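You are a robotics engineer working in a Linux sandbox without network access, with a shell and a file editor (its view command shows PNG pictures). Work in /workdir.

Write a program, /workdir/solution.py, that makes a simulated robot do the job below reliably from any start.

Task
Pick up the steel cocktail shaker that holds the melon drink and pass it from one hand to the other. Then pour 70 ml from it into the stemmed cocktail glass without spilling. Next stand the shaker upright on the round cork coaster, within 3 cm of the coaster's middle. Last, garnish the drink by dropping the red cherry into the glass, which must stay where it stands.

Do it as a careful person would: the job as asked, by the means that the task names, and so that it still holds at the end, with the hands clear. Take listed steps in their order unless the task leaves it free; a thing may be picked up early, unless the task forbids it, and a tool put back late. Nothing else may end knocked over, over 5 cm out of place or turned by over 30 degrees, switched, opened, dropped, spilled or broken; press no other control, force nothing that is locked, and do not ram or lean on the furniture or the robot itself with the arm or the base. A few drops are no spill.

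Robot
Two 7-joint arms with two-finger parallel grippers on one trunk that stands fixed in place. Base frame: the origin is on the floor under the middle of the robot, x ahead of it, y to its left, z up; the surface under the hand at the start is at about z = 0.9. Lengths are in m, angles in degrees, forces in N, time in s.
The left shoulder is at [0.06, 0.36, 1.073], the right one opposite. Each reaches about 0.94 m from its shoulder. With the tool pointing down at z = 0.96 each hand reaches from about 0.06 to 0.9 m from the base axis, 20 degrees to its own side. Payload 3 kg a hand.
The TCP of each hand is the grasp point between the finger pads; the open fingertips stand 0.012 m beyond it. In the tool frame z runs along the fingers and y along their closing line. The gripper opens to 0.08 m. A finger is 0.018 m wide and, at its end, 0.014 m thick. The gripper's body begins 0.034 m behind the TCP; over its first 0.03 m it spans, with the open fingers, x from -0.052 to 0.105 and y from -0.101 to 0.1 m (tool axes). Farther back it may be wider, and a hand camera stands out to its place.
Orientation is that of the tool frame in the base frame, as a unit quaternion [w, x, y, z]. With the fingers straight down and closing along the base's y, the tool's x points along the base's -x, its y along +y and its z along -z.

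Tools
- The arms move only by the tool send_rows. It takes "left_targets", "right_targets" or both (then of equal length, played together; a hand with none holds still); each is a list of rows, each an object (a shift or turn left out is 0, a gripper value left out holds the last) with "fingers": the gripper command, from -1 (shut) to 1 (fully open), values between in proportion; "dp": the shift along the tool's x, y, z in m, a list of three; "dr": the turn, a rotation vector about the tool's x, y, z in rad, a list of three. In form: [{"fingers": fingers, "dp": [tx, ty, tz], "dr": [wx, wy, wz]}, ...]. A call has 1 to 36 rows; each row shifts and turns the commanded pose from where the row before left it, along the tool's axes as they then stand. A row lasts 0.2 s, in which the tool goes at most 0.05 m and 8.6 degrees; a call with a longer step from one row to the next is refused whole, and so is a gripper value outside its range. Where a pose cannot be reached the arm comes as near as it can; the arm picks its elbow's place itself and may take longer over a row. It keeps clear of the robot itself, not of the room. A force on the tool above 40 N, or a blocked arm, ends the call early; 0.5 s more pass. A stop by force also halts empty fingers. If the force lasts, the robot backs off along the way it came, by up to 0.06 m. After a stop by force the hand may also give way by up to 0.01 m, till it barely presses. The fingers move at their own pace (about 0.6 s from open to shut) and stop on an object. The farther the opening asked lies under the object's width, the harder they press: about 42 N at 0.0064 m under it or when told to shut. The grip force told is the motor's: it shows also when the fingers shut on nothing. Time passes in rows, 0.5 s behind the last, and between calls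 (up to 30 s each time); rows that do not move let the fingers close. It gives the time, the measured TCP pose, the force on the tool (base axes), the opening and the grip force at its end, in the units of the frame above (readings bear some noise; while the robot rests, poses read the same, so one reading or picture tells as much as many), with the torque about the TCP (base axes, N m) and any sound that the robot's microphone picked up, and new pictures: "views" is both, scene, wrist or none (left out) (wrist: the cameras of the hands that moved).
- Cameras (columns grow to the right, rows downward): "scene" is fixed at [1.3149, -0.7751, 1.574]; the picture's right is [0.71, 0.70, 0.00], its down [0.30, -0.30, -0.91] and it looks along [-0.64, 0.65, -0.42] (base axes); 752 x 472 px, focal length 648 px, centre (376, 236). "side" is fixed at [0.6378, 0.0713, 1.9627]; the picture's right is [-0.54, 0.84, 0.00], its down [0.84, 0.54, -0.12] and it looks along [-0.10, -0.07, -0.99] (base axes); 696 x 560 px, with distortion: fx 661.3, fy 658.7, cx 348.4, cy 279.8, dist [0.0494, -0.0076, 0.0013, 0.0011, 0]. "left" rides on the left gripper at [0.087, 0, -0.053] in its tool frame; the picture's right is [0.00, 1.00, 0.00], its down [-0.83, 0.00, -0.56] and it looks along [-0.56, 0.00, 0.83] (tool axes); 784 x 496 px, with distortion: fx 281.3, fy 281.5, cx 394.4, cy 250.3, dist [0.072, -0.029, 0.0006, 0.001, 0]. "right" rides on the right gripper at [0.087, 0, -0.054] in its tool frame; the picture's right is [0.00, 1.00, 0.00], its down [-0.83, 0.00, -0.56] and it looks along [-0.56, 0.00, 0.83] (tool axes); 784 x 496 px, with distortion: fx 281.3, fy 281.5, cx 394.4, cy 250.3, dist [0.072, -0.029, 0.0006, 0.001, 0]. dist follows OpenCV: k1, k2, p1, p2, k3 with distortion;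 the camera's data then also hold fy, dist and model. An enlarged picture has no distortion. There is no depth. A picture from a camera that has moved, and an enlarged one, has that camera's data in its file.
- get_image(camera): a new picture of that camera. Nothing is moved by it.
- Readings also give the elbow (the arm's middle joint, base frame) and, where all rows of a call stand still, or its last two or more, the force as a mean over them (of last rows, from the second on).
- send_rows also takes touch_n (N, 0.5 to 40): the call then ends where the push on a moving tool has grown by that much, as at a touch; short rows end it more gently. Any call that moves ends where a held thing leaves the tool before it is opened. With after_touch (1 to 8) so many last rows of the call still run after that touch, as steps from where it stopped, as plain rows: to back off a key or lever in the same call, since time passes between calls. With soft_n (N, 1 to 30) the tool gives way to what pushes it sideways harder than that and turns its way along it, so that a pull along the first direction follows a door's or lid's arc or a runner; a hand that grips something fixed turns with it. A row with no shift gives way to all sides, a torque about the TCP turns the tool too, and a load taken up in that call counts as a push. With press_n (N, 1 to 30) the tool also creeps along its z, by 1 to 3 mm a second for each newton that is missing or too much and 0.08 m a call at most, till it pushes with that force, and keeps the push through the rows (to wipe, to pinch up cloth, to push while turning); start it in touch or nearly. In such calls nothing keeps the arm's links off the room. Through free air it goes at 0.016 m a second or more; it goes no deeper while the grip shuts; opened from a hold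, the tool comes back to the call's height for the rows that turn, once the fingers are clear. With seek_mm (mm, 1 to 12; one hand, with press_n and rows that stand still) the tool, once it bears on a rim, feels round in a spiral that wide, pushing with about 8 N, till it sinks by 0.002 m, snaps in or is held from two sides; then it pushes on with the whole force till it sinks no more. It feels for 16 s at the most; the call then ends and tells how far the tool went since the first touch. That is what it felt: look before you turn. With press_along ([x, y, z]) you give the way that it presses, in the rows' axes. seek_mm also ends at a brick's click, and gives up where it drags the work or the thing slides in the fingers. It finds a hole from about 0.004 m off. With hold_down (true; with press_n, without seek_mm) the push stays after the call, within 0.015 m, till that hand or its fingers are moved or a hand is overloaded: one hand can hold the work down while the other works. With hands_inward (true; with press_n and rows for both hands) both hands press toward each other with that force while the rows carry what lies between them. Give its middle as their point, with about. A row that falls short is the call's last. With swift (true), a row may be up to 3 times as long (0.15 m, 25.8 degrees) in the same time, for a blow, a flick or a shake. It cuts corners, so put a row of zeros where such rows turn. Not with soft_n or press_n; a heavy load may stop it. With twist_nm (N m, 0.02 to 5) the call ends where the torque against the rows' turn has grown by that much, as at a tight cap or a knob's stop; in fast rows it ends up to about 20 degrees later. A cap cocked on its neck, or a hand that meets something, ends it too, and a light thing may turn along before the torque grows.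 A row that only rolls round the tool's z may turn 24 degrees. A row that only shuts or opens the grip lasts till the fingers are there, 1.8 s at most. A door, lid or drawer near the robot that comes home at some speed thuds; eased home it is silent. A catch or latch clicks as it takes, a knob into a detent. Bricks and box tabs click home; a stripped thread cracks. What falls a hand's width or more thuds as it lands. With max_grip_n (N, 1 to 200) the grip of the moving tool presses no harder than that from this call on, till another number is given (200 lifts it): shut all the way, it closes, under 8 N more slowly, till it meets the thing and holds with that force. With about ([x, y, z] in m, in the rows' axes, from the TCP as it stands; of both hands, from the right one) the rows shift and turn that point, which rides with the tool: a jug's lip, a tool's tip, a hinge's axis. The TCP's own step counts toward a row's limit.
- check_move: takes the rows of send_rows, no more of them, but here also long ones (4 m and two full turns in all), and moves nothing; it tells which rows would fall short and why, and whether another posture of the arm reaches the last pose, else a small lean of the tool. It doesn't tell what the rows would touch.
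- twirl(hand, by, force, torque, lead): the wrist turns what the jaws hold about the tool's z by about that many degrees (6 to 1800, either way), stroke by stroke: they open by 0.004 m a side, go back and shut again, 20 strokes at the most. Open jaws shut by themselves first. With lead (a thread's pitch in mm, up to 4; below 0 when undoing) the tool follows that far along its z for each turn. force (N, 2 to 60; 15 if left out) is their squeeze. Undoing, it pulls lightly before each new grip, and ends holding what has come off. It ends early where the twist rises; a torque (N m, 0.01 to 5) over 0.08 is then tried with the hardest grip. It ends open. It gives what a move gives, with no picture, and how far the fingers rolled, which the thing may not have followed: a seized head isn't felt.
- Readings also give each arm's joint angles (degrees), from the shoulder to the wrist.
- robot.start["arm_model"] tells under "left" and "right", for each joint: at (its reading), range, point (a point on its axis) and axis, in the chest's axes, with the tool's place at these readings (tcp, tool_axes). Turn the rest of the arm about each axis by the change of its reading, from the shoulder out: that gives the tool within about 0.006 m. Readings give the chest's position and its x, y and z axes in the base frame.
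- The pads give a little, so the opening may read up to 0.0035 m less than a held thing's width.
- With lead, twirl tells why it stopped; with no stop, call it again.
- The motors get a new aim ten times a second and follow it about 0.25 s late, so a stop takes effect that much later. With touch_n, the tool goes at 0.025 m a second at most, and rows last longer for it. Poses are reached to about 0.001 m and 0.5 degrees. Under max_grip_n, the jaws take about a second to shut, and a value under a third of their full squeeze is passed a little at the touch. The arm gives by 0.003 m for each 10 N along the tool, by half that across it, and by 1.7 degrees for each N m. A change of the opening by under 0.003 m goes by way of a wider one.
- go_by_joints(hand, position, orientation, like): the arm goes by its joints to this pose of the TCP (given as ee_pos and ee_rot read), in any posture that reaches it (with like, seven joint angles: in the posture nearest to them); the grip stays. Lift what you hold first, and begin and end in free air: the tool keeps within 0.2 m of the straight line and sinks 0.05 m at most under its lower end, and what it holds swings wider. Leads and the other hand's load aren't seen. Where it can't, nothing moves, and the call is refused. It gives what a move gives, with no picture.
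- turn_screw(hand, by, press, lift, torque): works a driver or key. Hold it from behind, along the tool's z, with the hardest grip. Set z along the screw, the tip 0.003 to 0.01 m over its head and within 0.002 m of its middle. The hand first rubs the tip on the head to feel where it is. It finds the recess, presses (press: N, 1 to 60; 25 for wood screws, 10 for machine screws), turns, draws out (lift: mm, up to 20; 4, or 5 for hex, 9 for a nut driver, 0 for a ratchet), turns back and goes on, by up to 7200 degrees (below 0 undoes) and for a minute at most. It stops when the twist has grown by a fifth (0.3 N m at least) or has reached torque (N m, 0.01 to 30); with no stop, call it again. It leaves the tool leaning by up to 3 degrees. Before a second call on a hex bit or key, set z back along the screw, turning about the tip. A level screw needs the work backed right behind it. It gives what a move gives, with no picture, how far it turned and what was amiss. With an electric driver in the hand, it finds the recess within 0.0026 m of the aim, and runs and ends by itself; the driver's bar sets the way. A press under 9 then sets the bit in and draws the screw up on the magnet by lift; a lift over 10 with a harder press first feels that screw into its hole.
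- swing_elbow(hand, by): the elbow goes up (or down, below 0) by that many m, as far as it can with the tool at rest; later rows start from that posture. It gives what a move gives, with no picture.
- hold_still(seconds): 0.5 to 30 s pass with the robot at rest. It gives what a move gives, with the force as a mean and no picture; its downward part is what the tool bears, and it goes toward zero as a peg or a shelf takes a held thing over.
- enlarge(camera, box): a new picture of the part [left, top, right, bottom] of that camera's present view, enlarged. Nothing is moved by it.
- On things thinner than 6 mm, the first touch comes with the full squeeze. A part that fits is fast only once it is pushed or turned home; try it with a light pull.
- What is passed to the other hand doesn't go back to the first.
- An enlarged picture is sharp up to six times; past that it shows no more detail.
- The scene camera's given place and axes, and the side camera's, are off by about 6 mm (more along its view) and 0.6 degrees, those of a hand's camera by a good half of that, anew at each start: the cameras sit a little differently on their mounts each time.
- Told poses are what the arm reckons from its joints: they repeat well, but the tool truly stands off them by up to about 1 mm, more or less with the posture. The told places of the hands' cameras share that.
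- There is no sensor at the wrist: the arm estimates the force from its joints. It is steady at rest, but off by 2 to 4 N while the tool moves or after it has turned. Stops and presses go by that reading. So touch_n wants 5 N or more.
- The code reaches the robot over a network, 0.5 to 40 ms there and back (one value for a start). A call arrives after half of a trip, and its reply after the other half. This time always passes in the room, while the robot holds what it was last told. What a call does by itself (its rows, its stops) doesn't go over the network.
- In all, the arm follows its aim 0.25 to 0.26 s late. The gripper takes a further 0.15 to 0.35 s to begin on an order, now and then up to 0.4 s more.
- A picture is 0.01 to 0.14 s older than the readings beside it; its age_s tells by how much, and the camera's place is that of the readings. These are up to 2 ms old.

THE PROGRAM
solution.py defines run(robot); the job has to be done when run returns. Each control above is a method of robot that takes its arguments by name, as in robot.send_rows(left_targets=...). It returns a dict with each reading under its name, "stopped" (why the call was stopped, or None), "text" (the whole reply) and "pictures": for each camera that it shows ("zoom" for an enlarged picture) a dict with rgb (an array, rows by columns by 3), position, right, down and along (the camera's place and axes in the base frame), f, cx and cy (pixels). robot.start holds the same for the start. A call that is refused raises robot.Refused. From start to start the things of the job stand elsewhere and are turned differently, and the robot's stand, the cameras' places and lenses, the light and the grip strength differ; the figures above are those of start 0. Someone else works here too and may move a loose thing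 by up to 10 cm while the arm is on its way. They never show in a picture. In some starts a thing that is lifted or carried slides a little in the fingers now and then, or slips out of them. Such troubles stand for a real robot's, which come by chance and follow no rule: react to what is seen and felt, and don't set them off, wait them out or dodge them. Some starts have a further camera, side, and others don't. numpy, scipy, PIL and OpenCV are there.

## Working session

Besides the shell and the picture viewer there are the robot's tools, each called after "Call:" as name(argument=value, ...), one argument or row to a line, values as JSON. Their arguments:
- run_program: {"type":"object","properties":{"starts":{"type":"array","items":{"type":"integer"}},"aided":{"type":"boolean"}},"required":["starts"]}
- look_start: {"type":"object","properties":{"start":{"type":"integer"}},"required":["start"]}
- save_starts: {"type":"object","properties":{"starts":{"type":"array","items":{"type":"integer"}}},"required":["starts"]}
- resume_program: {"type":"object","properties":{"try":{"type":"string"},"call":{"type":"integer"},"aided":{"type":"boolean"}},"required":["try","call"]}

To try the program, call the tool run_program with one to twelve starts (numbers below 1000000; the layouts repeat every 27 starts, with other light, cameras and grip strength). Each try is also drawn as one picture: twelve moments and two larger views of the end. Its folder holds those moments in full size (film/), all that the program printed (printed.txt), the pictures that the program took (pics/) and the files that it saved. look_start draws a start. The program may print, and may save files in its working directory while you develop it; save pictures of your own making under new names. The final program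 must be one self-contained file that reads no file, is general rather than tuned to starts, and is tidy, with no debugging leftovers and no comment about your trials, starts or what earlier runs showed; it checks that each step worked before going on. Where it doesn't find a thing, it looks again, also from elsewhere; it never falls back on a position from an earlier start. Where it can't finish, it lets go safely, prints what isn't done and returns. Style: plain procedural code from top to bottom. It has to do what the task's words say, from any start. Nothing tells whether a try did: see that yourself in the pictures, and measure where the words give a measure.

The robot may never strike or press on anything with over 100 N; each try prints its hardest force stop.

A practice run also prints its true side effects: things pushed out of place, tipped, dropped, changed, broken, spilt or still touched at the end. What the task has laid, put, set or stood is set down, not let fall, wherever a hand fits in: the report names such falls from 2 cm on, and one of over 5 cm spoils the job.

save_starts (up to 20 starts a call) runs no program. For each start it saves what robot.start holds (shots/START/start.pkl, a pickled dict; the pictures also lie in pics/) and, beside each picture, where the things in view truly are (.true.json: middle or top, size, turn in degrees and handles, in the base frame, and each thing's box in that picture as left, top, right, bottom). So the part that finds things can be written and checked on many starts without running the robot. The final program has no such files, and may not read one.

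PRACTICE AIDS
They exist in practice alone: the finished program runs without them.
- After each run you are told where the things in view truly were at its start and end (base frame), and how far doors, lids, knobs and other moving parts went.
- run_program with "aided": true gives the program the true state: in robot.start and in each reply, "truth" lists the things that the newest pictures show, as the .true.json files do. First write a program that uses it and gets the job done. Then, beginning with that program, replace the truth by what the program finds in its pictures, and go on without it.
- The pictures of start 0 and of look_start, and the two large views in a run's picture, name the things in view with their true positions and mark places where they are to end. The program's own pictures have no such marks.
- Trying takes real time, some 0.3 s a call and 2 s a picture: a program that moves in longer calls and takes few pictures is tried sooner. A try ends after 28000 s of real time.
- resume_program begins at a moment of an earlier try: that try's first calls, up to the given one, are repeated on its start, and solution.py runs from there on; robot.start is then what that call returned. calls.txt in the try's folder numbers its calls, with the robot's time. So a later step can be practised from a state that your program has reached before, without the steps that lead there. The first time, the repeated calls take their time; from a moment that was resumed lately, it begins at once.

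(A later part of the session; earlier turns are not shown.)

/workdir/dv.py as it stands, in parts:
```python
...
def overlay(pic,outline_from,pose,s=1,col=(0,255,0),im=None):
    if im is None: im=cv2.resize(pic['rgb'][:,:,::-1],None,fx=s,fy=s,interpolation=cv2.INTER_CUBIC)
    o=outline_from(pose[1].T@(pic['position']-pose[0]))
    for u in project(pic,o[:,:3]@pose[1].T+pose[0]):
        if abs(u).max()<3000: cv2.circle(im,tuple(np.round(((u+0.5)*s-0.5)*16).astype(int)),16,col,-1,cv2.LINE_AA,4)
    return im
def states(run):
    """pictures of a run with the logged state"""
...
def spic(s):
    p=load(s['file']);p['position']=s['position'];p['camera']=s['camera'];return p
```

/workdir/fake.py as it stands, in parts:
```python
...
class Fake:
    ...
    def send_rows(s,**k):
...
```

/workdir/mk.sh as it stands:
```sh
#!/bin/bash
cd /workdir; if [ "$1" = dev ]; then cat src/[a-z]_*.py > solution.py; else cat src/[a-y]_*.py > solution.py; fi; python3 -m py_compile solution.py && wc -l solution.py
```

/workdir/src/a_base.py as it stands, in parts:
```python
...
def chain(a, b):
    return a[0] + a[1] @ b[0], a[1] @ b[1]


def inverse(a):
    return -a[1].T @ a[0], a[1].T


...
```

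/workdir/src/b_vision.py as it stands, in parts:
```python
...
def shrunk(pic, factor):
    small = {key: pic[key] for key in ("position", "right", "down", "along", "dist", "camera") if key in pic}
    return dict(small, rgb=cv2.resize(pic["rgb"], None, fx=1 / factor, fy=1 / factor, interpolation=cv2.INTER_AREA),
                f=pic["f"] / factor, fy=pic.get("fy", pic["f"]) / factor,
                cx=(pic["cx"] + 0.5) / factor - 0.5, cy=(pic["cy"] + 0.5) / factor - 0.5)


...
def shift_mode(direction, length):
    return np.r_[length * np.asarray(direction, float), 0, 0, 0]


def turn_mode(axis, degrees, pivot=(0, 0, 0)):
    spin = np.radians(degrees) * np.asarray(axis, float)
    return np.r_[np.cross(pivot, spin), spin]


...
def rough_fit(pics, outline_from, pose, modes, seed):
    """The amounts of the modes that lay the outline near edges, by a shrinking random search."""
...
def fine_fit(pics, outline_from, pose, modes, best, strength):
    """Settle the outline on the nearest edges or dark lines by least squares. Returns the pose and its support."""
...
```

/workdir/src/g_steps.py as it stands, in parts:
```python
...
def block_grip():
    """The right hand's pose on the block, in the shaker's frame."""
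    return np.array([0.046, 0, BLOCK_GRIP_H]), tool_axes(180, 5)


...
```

Call:
resume_program(
  try="013_start7",
  call=7,
  aided=true,
)

```text
start 7: the program ran to its end; ended at 50 s after 24 calls; force stops 0; side effects: shaker right is still touched; picture: runs/014_start7/film.png
truly, at the start (base frame, m): right cocktail shaker middle [0.639, 0.27, 0.979], turned -90.0 degrees; cocktail glass middle [0.698, -0.025, 0.97], turned -171.0 degrees; coaster middle [0.633, -0.163, 0.903], turned 98.0 degrees; cocktail cherry middle [0.598, 0.07, 0.91], turned 136.0 degrees; right cocktail shaker strainer middle [0.654, 0.233, 1.105], turned to 102.0 degrees (shut 0.0, open 104.0); right cocktail shaker lid middle [0.66, 0.314, 1.099], turned to 102.1 degrees (shut 0.0, open 104.0)
truly, at the end (base frame, m): right cocktail shaker middle [0.64, 0.271, 1.108], turned -89.0 degrees; cocktail glass middle [0.698, -0.025, 0.97], turned -171.0 degrees; coaster middle [0.633, -0.163, 0.903], turned 98.0 degrees; cocktail cherry middle [0.598, 0.07, 0.91], turned 136.0 degrees; right cocktail shaker strainer middle [0.656, 0.234, 1.234], turned to 102.5 degrees (shut 0.0, open 104.0); right cocktail shaker lid middle [0.661, 0.317, 1.227], turned to 104.0 degrees (shut 0.0, open 104.0); third lane button middle [0.92, 0.289, 0.9], slid to -0.0 (shut 0.0, open 0.003); lime wedge middle [0.662, -0.3, 0.909], turned -90.0 degrees
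truly, parts that move: right cocktail shaker strainer turns from 0 (shut) to 104 (open) degrees: 102 at the start, 101.8 to 102.5 on the way, 102.5 at the end; right cocktail shaker lid turns from 0 (shut) to 104 (open) degrees: 102.1 at the start, 102.1 to 104 on the way, 104 at the end; third lane button slides from 0 (shut) to 3 (open) mm: -0 at the start, -0 to -0 on the way, -0 at the end; fourth lane button slides from 0 (shut) to 3 (open) mm: -0 at the start, -0 to -0 on the way, -0 at the end
 21.1 tcp 1.0107 F -5.3 w 0.0675 44.5 ([0.639, 0.271, 0.982], 0, [0.902, 1.061], 'h 0.1077') None None
 21.9 tcp 1.0187 F -11.0 w 0.0685 2.7 ([0.639, 0.271, 0.981], 1, [0.9, 1.061], 'h 0.1167') None None
 23.1 tcp 1.0221 F -4.4 w 0.0675 44.4 ([0.639, 0.272, 0.982], 1, [0.902, 1.062], 'h 0.1191') None None
 23.9 tcp 1.0286 F 3.1 w 0.0674 44.6 ([0.64, 0.272, 0.979], 0, [0.9, 1.059], 'h 0.1286') None None
 25.1 tcp 1.0322 F -5.8 w 0.0674 45.5 ([0.639, 0.271, 0.983], 1, [0.903, 1.062], 'h 0.1282') None None
 25.9 tcp 1.0372 F -6.5 w 0.0674 44.9 ([0.64, 0.271, 0.988], 1, [0.908, 1.068], 'h 0.1282') None None
rest 28.4 tcp 1.037 F -6.0 w 0.0674 45.2 ([0.639, 0.271, 0.988], 1, [0.908, 1.067], 'h 0.1280') None None
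rest 31.0 tcp 1.037 F -5.9 w 0.0674 45.0 ([0.639, 0.271, 0.988], 1, [0.908, 1.067], 'h 0.1280') None None
rest 33.5 tcp 1.037 F -5.9 w 0.0674 44.5 ([0.639, 0.271, 0.988], 1, [0.908, 1.067], 'h 0.1280') None None
 34.3 tcp 1.0476 F -6.1 w 0.0674 45.3 ([0.639, 0.271, 0.998], 1, [0.918, 1.078], 'h 0.1286') None None
 35.0 tcp 1.0571 F -5.6 w 0.0674 45.2 ([0.639, 0.271, 1.007], 1, [0.928, 1.087], 'h 0.1291') None None
 35.8 tcp 1.0679 F -6.5 w 0.0674 44.9 ([0.64, 0.271, 1.018], 0, [0.939, 1.098], 'h 0.1289') None None
 36.7 tcp 1.0772 F -6.1 w 0.0674 45.2 ([0.639, 0.271, 1.028], 0, [0.948, 1.107], 'h 0.1282') None None
 37.5 tcp 1.0871 F -5.6 w 0.0674 44.5 ([0.64, 0.271, 1.038], 0, [0.958, 1.117], 'h 0.1281') None None
 38.2 tcp 1.0975 F -5.4 w 0.0674 45.1 ([0.64, 0.272, 1.048], 0, [0.968, 1.127], 'h 0.1285') None None
 39.0 tcp 1.1076 F -6.3 w 0.0674 44.9 ([0.64, 0.271, 1.058], 0, [0.979, 1.138], 'h 0.1286') None None
 39.7 tcp 1.1175 F -5.1 w 0.0674 45.2 ([0.641, 0.271, 1.068], 0, [0.989, 1.148], 'h 0.1285') None None
 40.4 tcp 1.1272 F -7.4 w 0.0674 44.7 ([0.64, 0.271, 1.078], 0, [0.998, 1.157], 'h 0.1282') None None
 41.2 tcp 1.1372 F -6.3 w 0.0674 44.6 ([0.64, 0.271, 1.088], 0, [1.008, 1.167], 'h 0.1282') None None
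 41.9 tcp 1.1479 F -6.2 w 0.0674 44.7 ([0.64, 0.271, 1.098], 0, [1.019, 1.178], 'h 0.1289') None None
 42.7 tcp 1.1578 F -8.2 w 0.0674 45.4 ([0.64, 0.271, 1.108], 0, [1.029, 1.188], 'h 0.1288') None None
rest 45.2 tcp 1.1576 F -7.8 w 0.0674 44.8 ([0.64, 0.271, 1.108], 0, [1.028, 1.187], 'h 0.1286') None None
rest 47.7 tcp 1.1576 F -8.0 w 0.0674 44.6 ([0.64, 0.271, 1.108], 0, [1.028, 1.187], 'h 0.1286') None None
rest 50.3 tcp 1.1576 F -7.6 w 0.0674 45.2 ([0.64, 0.271, 1.108], 0, [1.028, 1.187], 'h 0.1286') None None
```

```bash
cd /workdir && cat > solution.py <<'E'
import numpy as np
from scipy.spatial.transform import Rotation
def run(robot):
    now=[robot.start];T=[None]
    def go(d,n=1,tag='',f=None,**k):
        R=Rotation.from_quat(np.roll(now[0]['left_ee_rot'],-1)).as_matrix()
        row={'dp':(R.T@np.array(d)/n).tolist()} if f is None else {'fingers':f}
        r=robot.send_rows(left_targets=[row]*n,views='scene' if tag else 'none',**k);now[0]=r
        if tag:
            t=[t for t in r['truth'] if t['name']=='right cocktail shaker'][0];T[0]=t
            print(tag,r['clock'],'F',r['left_contact_force'][2],'w',r['left_grip_width'],r['left_grip_force'],'tilt',t.get('tilt'),'foot',t['foot_top_z'][0],'h %.4f'%(r['left_ee_pos'][2]-t['centre'][2]+0.079),(r['stopped'] or '')[:50],r.get('sound') or '')
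        return r
    for k in range(8):
        go(0,f=1);go([0,0,0.985-now[0]['left_ee_pos'][2]],3);go(0,f=-1)
        go([0,0,0.04],2 if k%2==0 else 6,'LIFT')
        for d in ([0,0.05,0],[0,-0.05,0],[0,0,0.03],[0,0.05,0],[0,-0.05,0]):
            if go(d,4,'  carry')['left_grip_width']<0.05: return
        go([0,0,0.9-T[0]['foot_top_z'][0]],5)
E
```

```text
(no output)
```

Call:
resume_program(
  try="013_start7",
  call=7,
  aided=true,
)

```text
start 7: the program ran to its end; ended at 129 s after 80 calls; force stops 0; side effects: shaker right is still touched; picture: runs/015_start7/film.png
truly, at the start (base frame, m): right cocktail shaker middle [0.639, 0.27, 0.979], turned -90.0 degrees; cocktail glass middle [0.698, -0.025, 0.97], turned -171.0 degrees; coaster middle [0.633, -0.163, 0.903], turned 98.0 degrees; cocktail cherry middle [0.598, 0.07, 0.91], turned 136.0 degrees; right cocktail shaker strainer middle [0.654, 0.233, 1.105], turned to 102.0 degrees (shut 0.0, open 104.0); right cocktail shaker lid middle [0.66, 0.314, 1.099], turned to 102.1 degrees (shut 0.0, open 104.0)
truly, at the end (base frame, m): right cocktail shaker middle [0.638, 0.274, 0.982], turned -81.0 degrees; cocktail glass middle [0.698, -0.025, 0.97], turned -171.0 degrees; coaster middle [0.633, -0.163, 0.903], turned 98.0 degrees; cocktail cherry middle [0.598, 0.07, 0.91], turned 136.0 degrees; right cocktail shaker lid middle [0.659, 0.32, 1.101], turned to 103.8 degrees (shut 0.0, open 104.0); right cocktail shaker strainer middle [0.667, 0.237, 1.106], turned to 103.8 degrees (shut 0.0, open 104.0); third lane button middle [0.92, 0.289, 0.9], slid to -0.0 (shut 0.0, open 0.003); lime wedge middle [0.662, -0.3, 0.909], turned -90.0 degrees; fourth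 lane button middle [0.926, -0.004, 0.9], slid to -0.0 (shut 0.0, open 0.003)
truly, parts that move: right cocktail shaker strainer turns from 0 (shut) to 104 (open) degrees: 102 at the start, 101.6 to 103.8 on the way, 103.8 at the end; right cocktail shaker lid turns from 0 (shut) to 104 (open) degrees: 102.1 at the start, 102.1 to 104 on the way, 103.8 at the end; third lane button slides from 0 (shut) to 3 (open) mm: -0 at the start, -0 to -0 on the way, -0 at the end; fourth lane button slides from 0 (shut) to 3 (open) mm: -0 at the start, -0 to -0 on the way, -0 at the end; second lane button slides from 0 (shut) to 3 (open) mm: -0 at the start, -0 to -0 on the way, -0 at the end
0.0849  
  carry 41.6 F -5.6 w 0.0675 44.8 tilt 0 foot 0.939 h 0.0845  
  carry 42.9 F -8.6 w 0.0675 45.2 tilt 0 foot 0.97 h 0.0852  
  carry 44.3 F -5.7 w 0.0675 45.6 tilt 0 foot 0.97 h 0.0846  
  carry 45.6 F -6.6 w 0.0675 44.6 tilt 0 foot 0.969 h 0.0844  
LIFT 51.6 F -4.3 w 0.0675 44.7 tilt 0 foot 0.94 h 0.0850  
  carry 52.9 F -5.5 w 0.0675 45.6 tilt 0 foot 0.94 h 0.0848  
  carry 54.2 F -4.7 w 0.0675 45.0 tilt 0 foot 0.94 h 0.0848  
  carry 55.6 F -6.7 w 0.0675 45.4 tilt 0 foot 0.97 h 0.0847  
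  carry 56.9 F -4.6 w 0.0675 45.3 tilt 0 foot 0.97 h 0.0847  
  carry 58.3 F -4.9 w 0.0675 44.6 tilt 0 foot 0.97 h 0.0848  
LIFT 65.2 F -6.9 w 0.0675 44.9 tilt 0 foot 0.939 h 0.0848  
  carry 66.6 F -4.4 w 0.0675 44.6 tilt 0 foot 0.939 h 0.0848  
  carry 67.9 F -4.4 w 0.0675 45.2 tilt 0 foot 0.939 h 0.0848  
  carry 69.3 F -4.8 w 0.0675 44.8 tilt 0 foot 0.969 h 0.0848  
  carry 70.6 F -4.6 w 0.0675 45.5 tilt 0 foot 0.97 h 0.0851  
  carry 72.0 F -6.7 w 0.0675 44.7 tilt 0 foot 0.97 h 0.0851  
LIFT 78.1 F -7.4 w 0.0675 44.8 tilt 0 foot 0.939 h 0.0846  
  carry 79.5 F -5.4 w 0.0675 44.4 tilt 0 foot 0.939 h 0.0844  
  carry 80.8 F -4.7 w 0.0675 44.7 tilt 0 foot 0.94 h 0.0848  
  carry 82.1 F -6.6 w 0.0675 45.0 tilt 0 foot 0.97 h 0.0846  
  carry 83.6 F -5.9 w 0.0675 44.9 tilt 0 foot 0.97 h 0.0839  
  carry 85.0 F -6.2 w 0.0675 45.0 tilt 0 foot 0.97 h 0.0844  
LIFT 91.9 F -5.9 w 0.0675 44.9 tilt 0 foot 0.94 h 0.0849  
  carry 93.3 F -6.0 w 0.0675 45.1 tilt 0 foot 0.94 h 0.0845  
  carry 94.6 F -5.2 w 0.0675 44.6 tilt 0 foot 0.94 h 0.0840  
  carry 96.0 F -5.9 w 0.0675 45.2 tilt 0 foot 0.97 h 0.0841  
  carry 97.3 F -6.4 w 0.0675 45.2 tilt 0 foot 0.971 h 0.0847  
  carry 98.6 F -7.4 w 0.0675 45.5 tilt 0 foot 0.971 h 0.0844  
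LIFT 105.1 F -5.4 w 0.0675 44.9 tilt 0 foot 0.94 h 0.0847  
  carry 106.4 F -3.9 w 0.0675 45.1 tilt 0 foot 0.94 h 0.0847  
  carry 107.8 F -5.9 w 0.0674 44.1 tilt 3 foot 0.935 h 0.0867  
  carry 109.1 F -7.1 w 0.0674 44.8 tilt 3 foot 0.965 h 0.0865  
  carry 110.4 F -6.0 w 0.0674 44.4 tilt 3 foot 0.966 h 0.0860  
  carry 111.8 F -6.6 w 0.0674 44.1 tilt 3 foot 0.965 h 0.0863  
LIFT 119.5 F 0.3 w 0.0666 44.9 tilt 4 foot 0.9 h 0.1210  
  carry 121.6 F -0.5 w 0.0662 43.5 tilt 3 foot 0.901 h 0.1209  
  carry 122.9 F -2.5 w 0.0662 43.1 tilt 3 foot 0.901 h 0.1207  
  carry 125.0 F -6.6 w 0.0662 44.1 tilt 3 foot 0.931 h 0.1205  
  carry 126.4 F -6.0 w 0.0662 43.6 tilt 3 foot 0.931 h 0.1212  
  carry 127.7 F -7.2 w 0.0662 43.3 tilt 3 foot 0.931 h 0.1212
```

```bash
cd /workdir; ./mk.sh dev; head -9 runs/015_start7/printed.txt
```

```text
1480 solution.py
LIFT 25.2 F -5.8 w 0.0675 44.6 tilt 0 foot 0.94 h 0.0848  
  carry 26.6 F -5.2 w 0.0675 45.2 tilt 0 foot 0.94 h 0.0845  
  carry 27.9 F -3.9 w 0.0675 45.5 tilt 0 foot 0.94 h 0.0852  
  carry 29.3 F -5.1 w 0.0675 45.1 tilt 0 foot 0.97 h 0.0847  
  carry 30.6 F -5.7 w 0.0675 45.0 tilt 0 foot 0.97 h 0.0848  
  carry 32.0 F -6.3 w 0.0675 44.8 tilt 0 foot 0.97 h 0.0846  
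LIFT 38.9 F -6.5 w 0.0675 45.0 tilt 0 foot 0.94 h 0.0851  
  carry 40.3 F -6.6 w 0.0675 45.5 tilt 0 foot 0.94 h 0.0849  
  carry 41.6 F -5.6 w 0.0675 44.8 tilt 0 foot 0.939 h 0.0845  
```

```bash
cd /workdir && cat > t14.py <<'E'
exec(open('dv.py').read())
ims=[]
for run in sys.argv[1:]:
    S=[s for s in states(run) if s['holder']=='right' and s['camera']=='right']
    for i,s in enumerate(S[:3]):
        p=shrunk(spic(s),2);hold=inverse(block_grip());pose=chain(s['tools']['right'],hold);tcp,R=block_grip()
        modes=np.array([shift_mode(R[:,0],0.012),shift_mode(R[:,1],0.0015),shift_mode(R[:,2],0.004),turn_mode(R[:,1],8,tcp),turn_mode(UP,0.5)])
        out=[]
        for st in [np.zeros(5)]+[rough_fit([p],shaker_outline,pose,modes,k) for k in range(4)]:
            q,sup=fine_fit([p],shaker_outline,pose,modes,st,edge_strength);g=inverse(chain(inverse(s['tools']['right']),q));out.append((sup,q))
            print(f'{sup:.2f} {g[0][0]*1000:.0f} {g[0][2]*1000:.0f} {-np.degrees(np.arcsin(g[1][2,2])):.1f}',end=' | ')
        print(run,s['n'])
        if len(ims)<2 and i in (0,2):
            im=overlay(spic(s),shaker_outline,out[0][1]);im=overlay(spic(s),shaker_outline,max(out,key=lambda o:o[0])[1],col=(0,0,255),im=im);ims.append(im[:,60:-60])
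cv2.imwrite('/tmp/a.png',np.hstack(ims))
E
python3 t14.py 013_start4 013_start1 011_start0 011_start5 011_start12 010_start2
```

```text
0.53 45 76 4.9 | 0.53 45 75 -4.3 | 0.54 45 75 -4.2 | 0.53 45 75 -4.4 | 0.53 45 75 -4.4 | 013_start4 23
0.50 46 76 5.2 | 0.53 48 76 5.1 | 0.50 46 76 5.2 | 0.50 46 76 5.2 | 0.50 46 76 5.2 | 013_start4 29
0.60 47 77 5.2 | 0.65 48 77 5.4 | 0.65 48 77 5.4 | 0.64 48 77 5.3 | 0.65 48 77 5.4 | 013_start4 32
0.51 48 75 5.3 | 0.54 45 77 -0.2 | 0.54 46 77 0.9 | 0.54 46 77 0.8 | 0.55 45 76 -0.4 | 013_start1 23
0.53 47 76 5.5 | 0.53 47 76 5.5 | 0.53 47 76 5.5 | 0.54 47 76 5.5 | 0.54 47 76 5.5 | 013_start1 29
0.61 47 76 5.2 | 0.67 48 75 4.2 | 0.66 48 77 5.4 | 0.65 48 77 5.4 | 0.66 49 77 5.5 | 013_start1 32
0.49 49 78 6.1 | 0.34 33 112 17.5 | 0.33 34 113 19.2 | 0.40 32 117 18.3 | 0.35 33 112 17.6 | 011_start0 23
0.47 48 78 6.0 | 0.49 49 78 6.3 | 0.49 49 78 6.2 | 0.49 49 78 6.3 | 0.49 49 78 6.2 | 011_start0 29
0.53 49 77 5.5 | 0.57 49 78 6.2 | 0.57 49 78 6.2 | 0.58 50 78 5.8 | 0.57 49 78 6.2 | 011_start5 24
0.47 47 77 5.1 | 0.53 48 78 5.7 | 0.53 48 78 5.7 | 0.53 48 78 5.7 | 0.53 48 78 5.7 | 011_start5 30
0.52 46 76 4.5 | 0.62 45 77 1.1 | 0.63 45 77 1.2 | 0.63 45 77 1.2 | 0.62 45 77 1.1 | 011_start12 23
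0.35 46 77 3.5 | 0.67 46 78 -1.4 | 0.63 48 78 2.1 | 0.62 47 77 0.7 | 0.62 46 77 0.5 | 011_start12 29
0.54 47 77 6.5 | 0.55 47 77 6.5 | 0.54 47 77 6.5 | 0.54 47 77 6.5 | 0.55 48 77 6.5 | 010_start2 24
0.55 48 78 4.3 | 0.57 48 78 4.5 | 0.58 49 78 4.7 | 0.57 48 78 4.5 | 0.58 49 78 4.7 | 010_start2 28
0.44 49 78 6.7 | 0.55 50 78 5.0 | 0.55 50 78 4.9 | 0.55 50 78 4.9 | 0.55 50 78 4.9 | 010_start2 68
```

View /tmp/a.png

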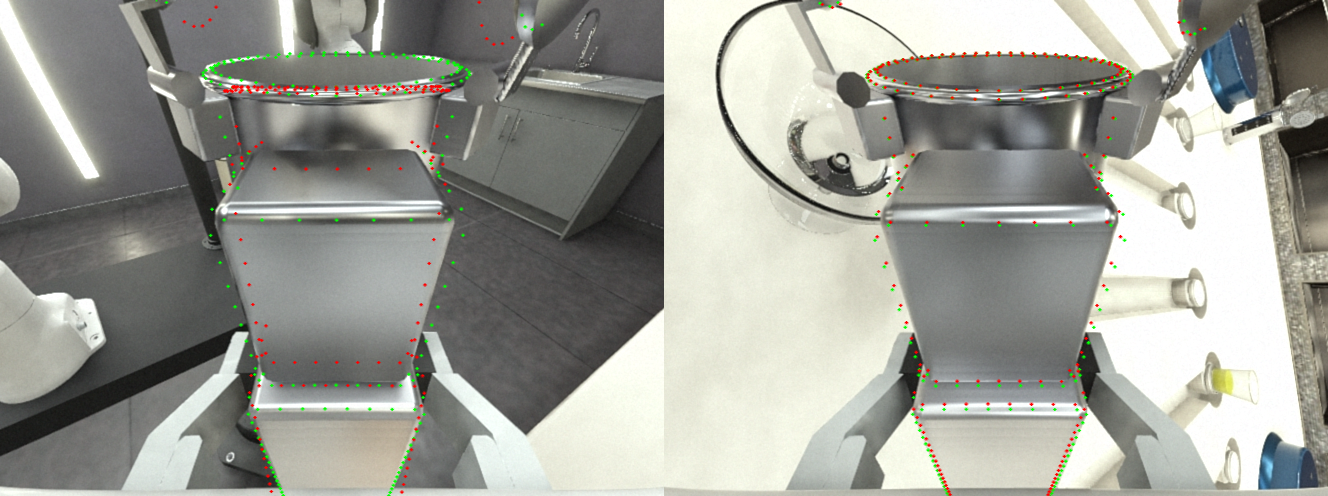

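```bash
cd /workdir && grep -E "HOLD" runs/011_start12/printed.txt | cut -c1-200 | tail -4; python3 - <<'E'
exec(open('dv.py').read())
ims=[]
for run in ['013_start4','013_start1','011_start0','011_start5','011_start12','010_start2']:
    S=[s for s in states(run) if s['holder']=='right' and not s['zoom']]
    for i,s in enumerate(S[:-1]):
        if s['camera']=='left' and S[i+1]['camera']=='right' and gap(s['tools']['right'],S[i+1]['tools']['right'])[0]<0.001:
            ps=[shrunk(spic(s),2),shrunk(spic(S[i+1]),2)];hold=inverse(block_grip());pose=chain(s['tools']['right'],hold);tcp,R=block_grip()
            modes=np.array([shift_mode(R[:,0],0.012),shift_mode(R[:,1],0.0015),shift_mode(R[:,2],0.004),turn_mode(R[:,1],8,tcp),turn_mode(UP,0.5)])
            for P in (ps,ps[:1]):
              for st in [np.zeros(5)]+[rough_fit(P,shaker_outline,pose,modes,k) for k in range(3)]:
                q,sup=fine_fit(P,shaker_outline,pose,modes,st,edge_strength);g=inverse(chain(inverse(s['tools']['right']),q))
                print(f'{sup:.2f} {g[0][0]*1000:.0f} {g[0][2]*1000:.0f} {-np.degrees(np.arcsin(g[1][2,2])):.1f}',end=' | ')
              print(run,s['n'],len(P))
            if len(ims)<3: ims.append(cv2.resize(overlay(spic(s),shaker_outline,q),None,fx=0.58,fy=0.58,interpolation=cv2.INTER_AREA))
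            break
cv2.imwrite('/tmp/a.png',np.hstack(ims))
E
```

```text
  HOLD #14 ['left'] sup 0.80 tcp [-0.0016  0.0004  0.1077] pitch -0.7 mid [ 0.5123 -0.0081  1.1521] tilt 2.3 yaw -121.6 {'centre': [0.513, -0.008, 1.152], 'yaw': -122.0, 'tilt': 2, 'foot_top_z': [1.07
  HOLD #17 ['left', 'right'] sup 0.72 tcp [-0.001   0.0006  0.1071] pitch -1.2 mid [ 0.5113 -0.0079  1.1527] tilt 2.8 yaw -121.0 {'centre': [0.513, -0.007, 1.152], 'yaw': -122.0, 'tilt': 2, 'foot_top_
  HOLD #23 ['right'] sup 0.63 tcp [0.0454 0.0013 0.0774] pitch 1.2 mid [ 0.5118 -0.0088  1.1483] tilt 1.1 yaw -121.5 {'centre': [0.513, -0.008, 1.151], 'yaw': -122.0, 'tilt': 2, 'foot_top_z': [1.07, 1
  HOLD #29 ['right'] sup 0.60 tcp [0.0455 0.0012 0.0774] pitch 1.7 mid [ 0.7298 -0.2085  1.1543] tilt 0.4 yaw -194.9 {'centre': [0.731, -0.21, 1.154], 'yaw': 165.0, 'tilt': 0, 'foot_top_z': [1.075, 1.
0.51 46 76 5.2 | 0.51 46 76 5.2 | 0.51 46 76 5.2 | 0.51 46 76 5.2 | 013_start4 27 2
0.54 46 77 4.3 | 0.54 46 77 4.3 | 0.54 46 77 4.4 | 0.54 47 77 4.1 | 013_start4 27 1
0.52 46 76 5.3 | 0.52 47 76 5.2 | 0.52 47 76 5.2 | 0.52 47 76 5.2 | 013_start1 27 2
0.61 44 78 4.7 | 0.61 44 78 4.7 | 0.61 44 78 4.8 | 0.61 44 78 4.7 | 013_start1 27 1
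0.54 48 78 5.7 | 0.54 48 78 5.8 | 0.54 48 78 5.8 | 0.54 48 78 5.8 | 011_start0 27 2
0.59 47 78 4.6 | 0.59 47 78 4.5 | 0.59 47 78 4.5 | 0.59 47 78 4.5 | 011_start0 27 1
0.52 46 77 4.8 | 0.56 48 78 5.5 | 0.56 48 78 5.5 | 0.56 47 78 5.5 | 011_start5 28 2
0.59 46 77 4.2 | 0.59 46 77 4.3 | 0.59 46 77 4.3 | 0.59 46 77 4.2 | 011_start5 28 1
0.59 45 77 1.7 | 0.60 46 77 1.8 | 0.61 46 77 1.8 | 0.62 47 77 0.7 | 011_start12 27 2
0.61 44 77 2.9 | 0.63 43 77 3.4 | 0.63 44 77 3.2 | 0.63 43 77 3.4 | 011_start12 27 1
0.56 47 77 4.0 | 0.56 48 77 4.1 | 0.56 48 77 4.1 | 0.56 48 77 4.1 | 010_start2 27 2
0.59 47 77 2.3 | 0.59 47 77 2.3 | 0.59 47 76 2.3 | 0.58 47 76 2.3 | 010_start2 27 1
```

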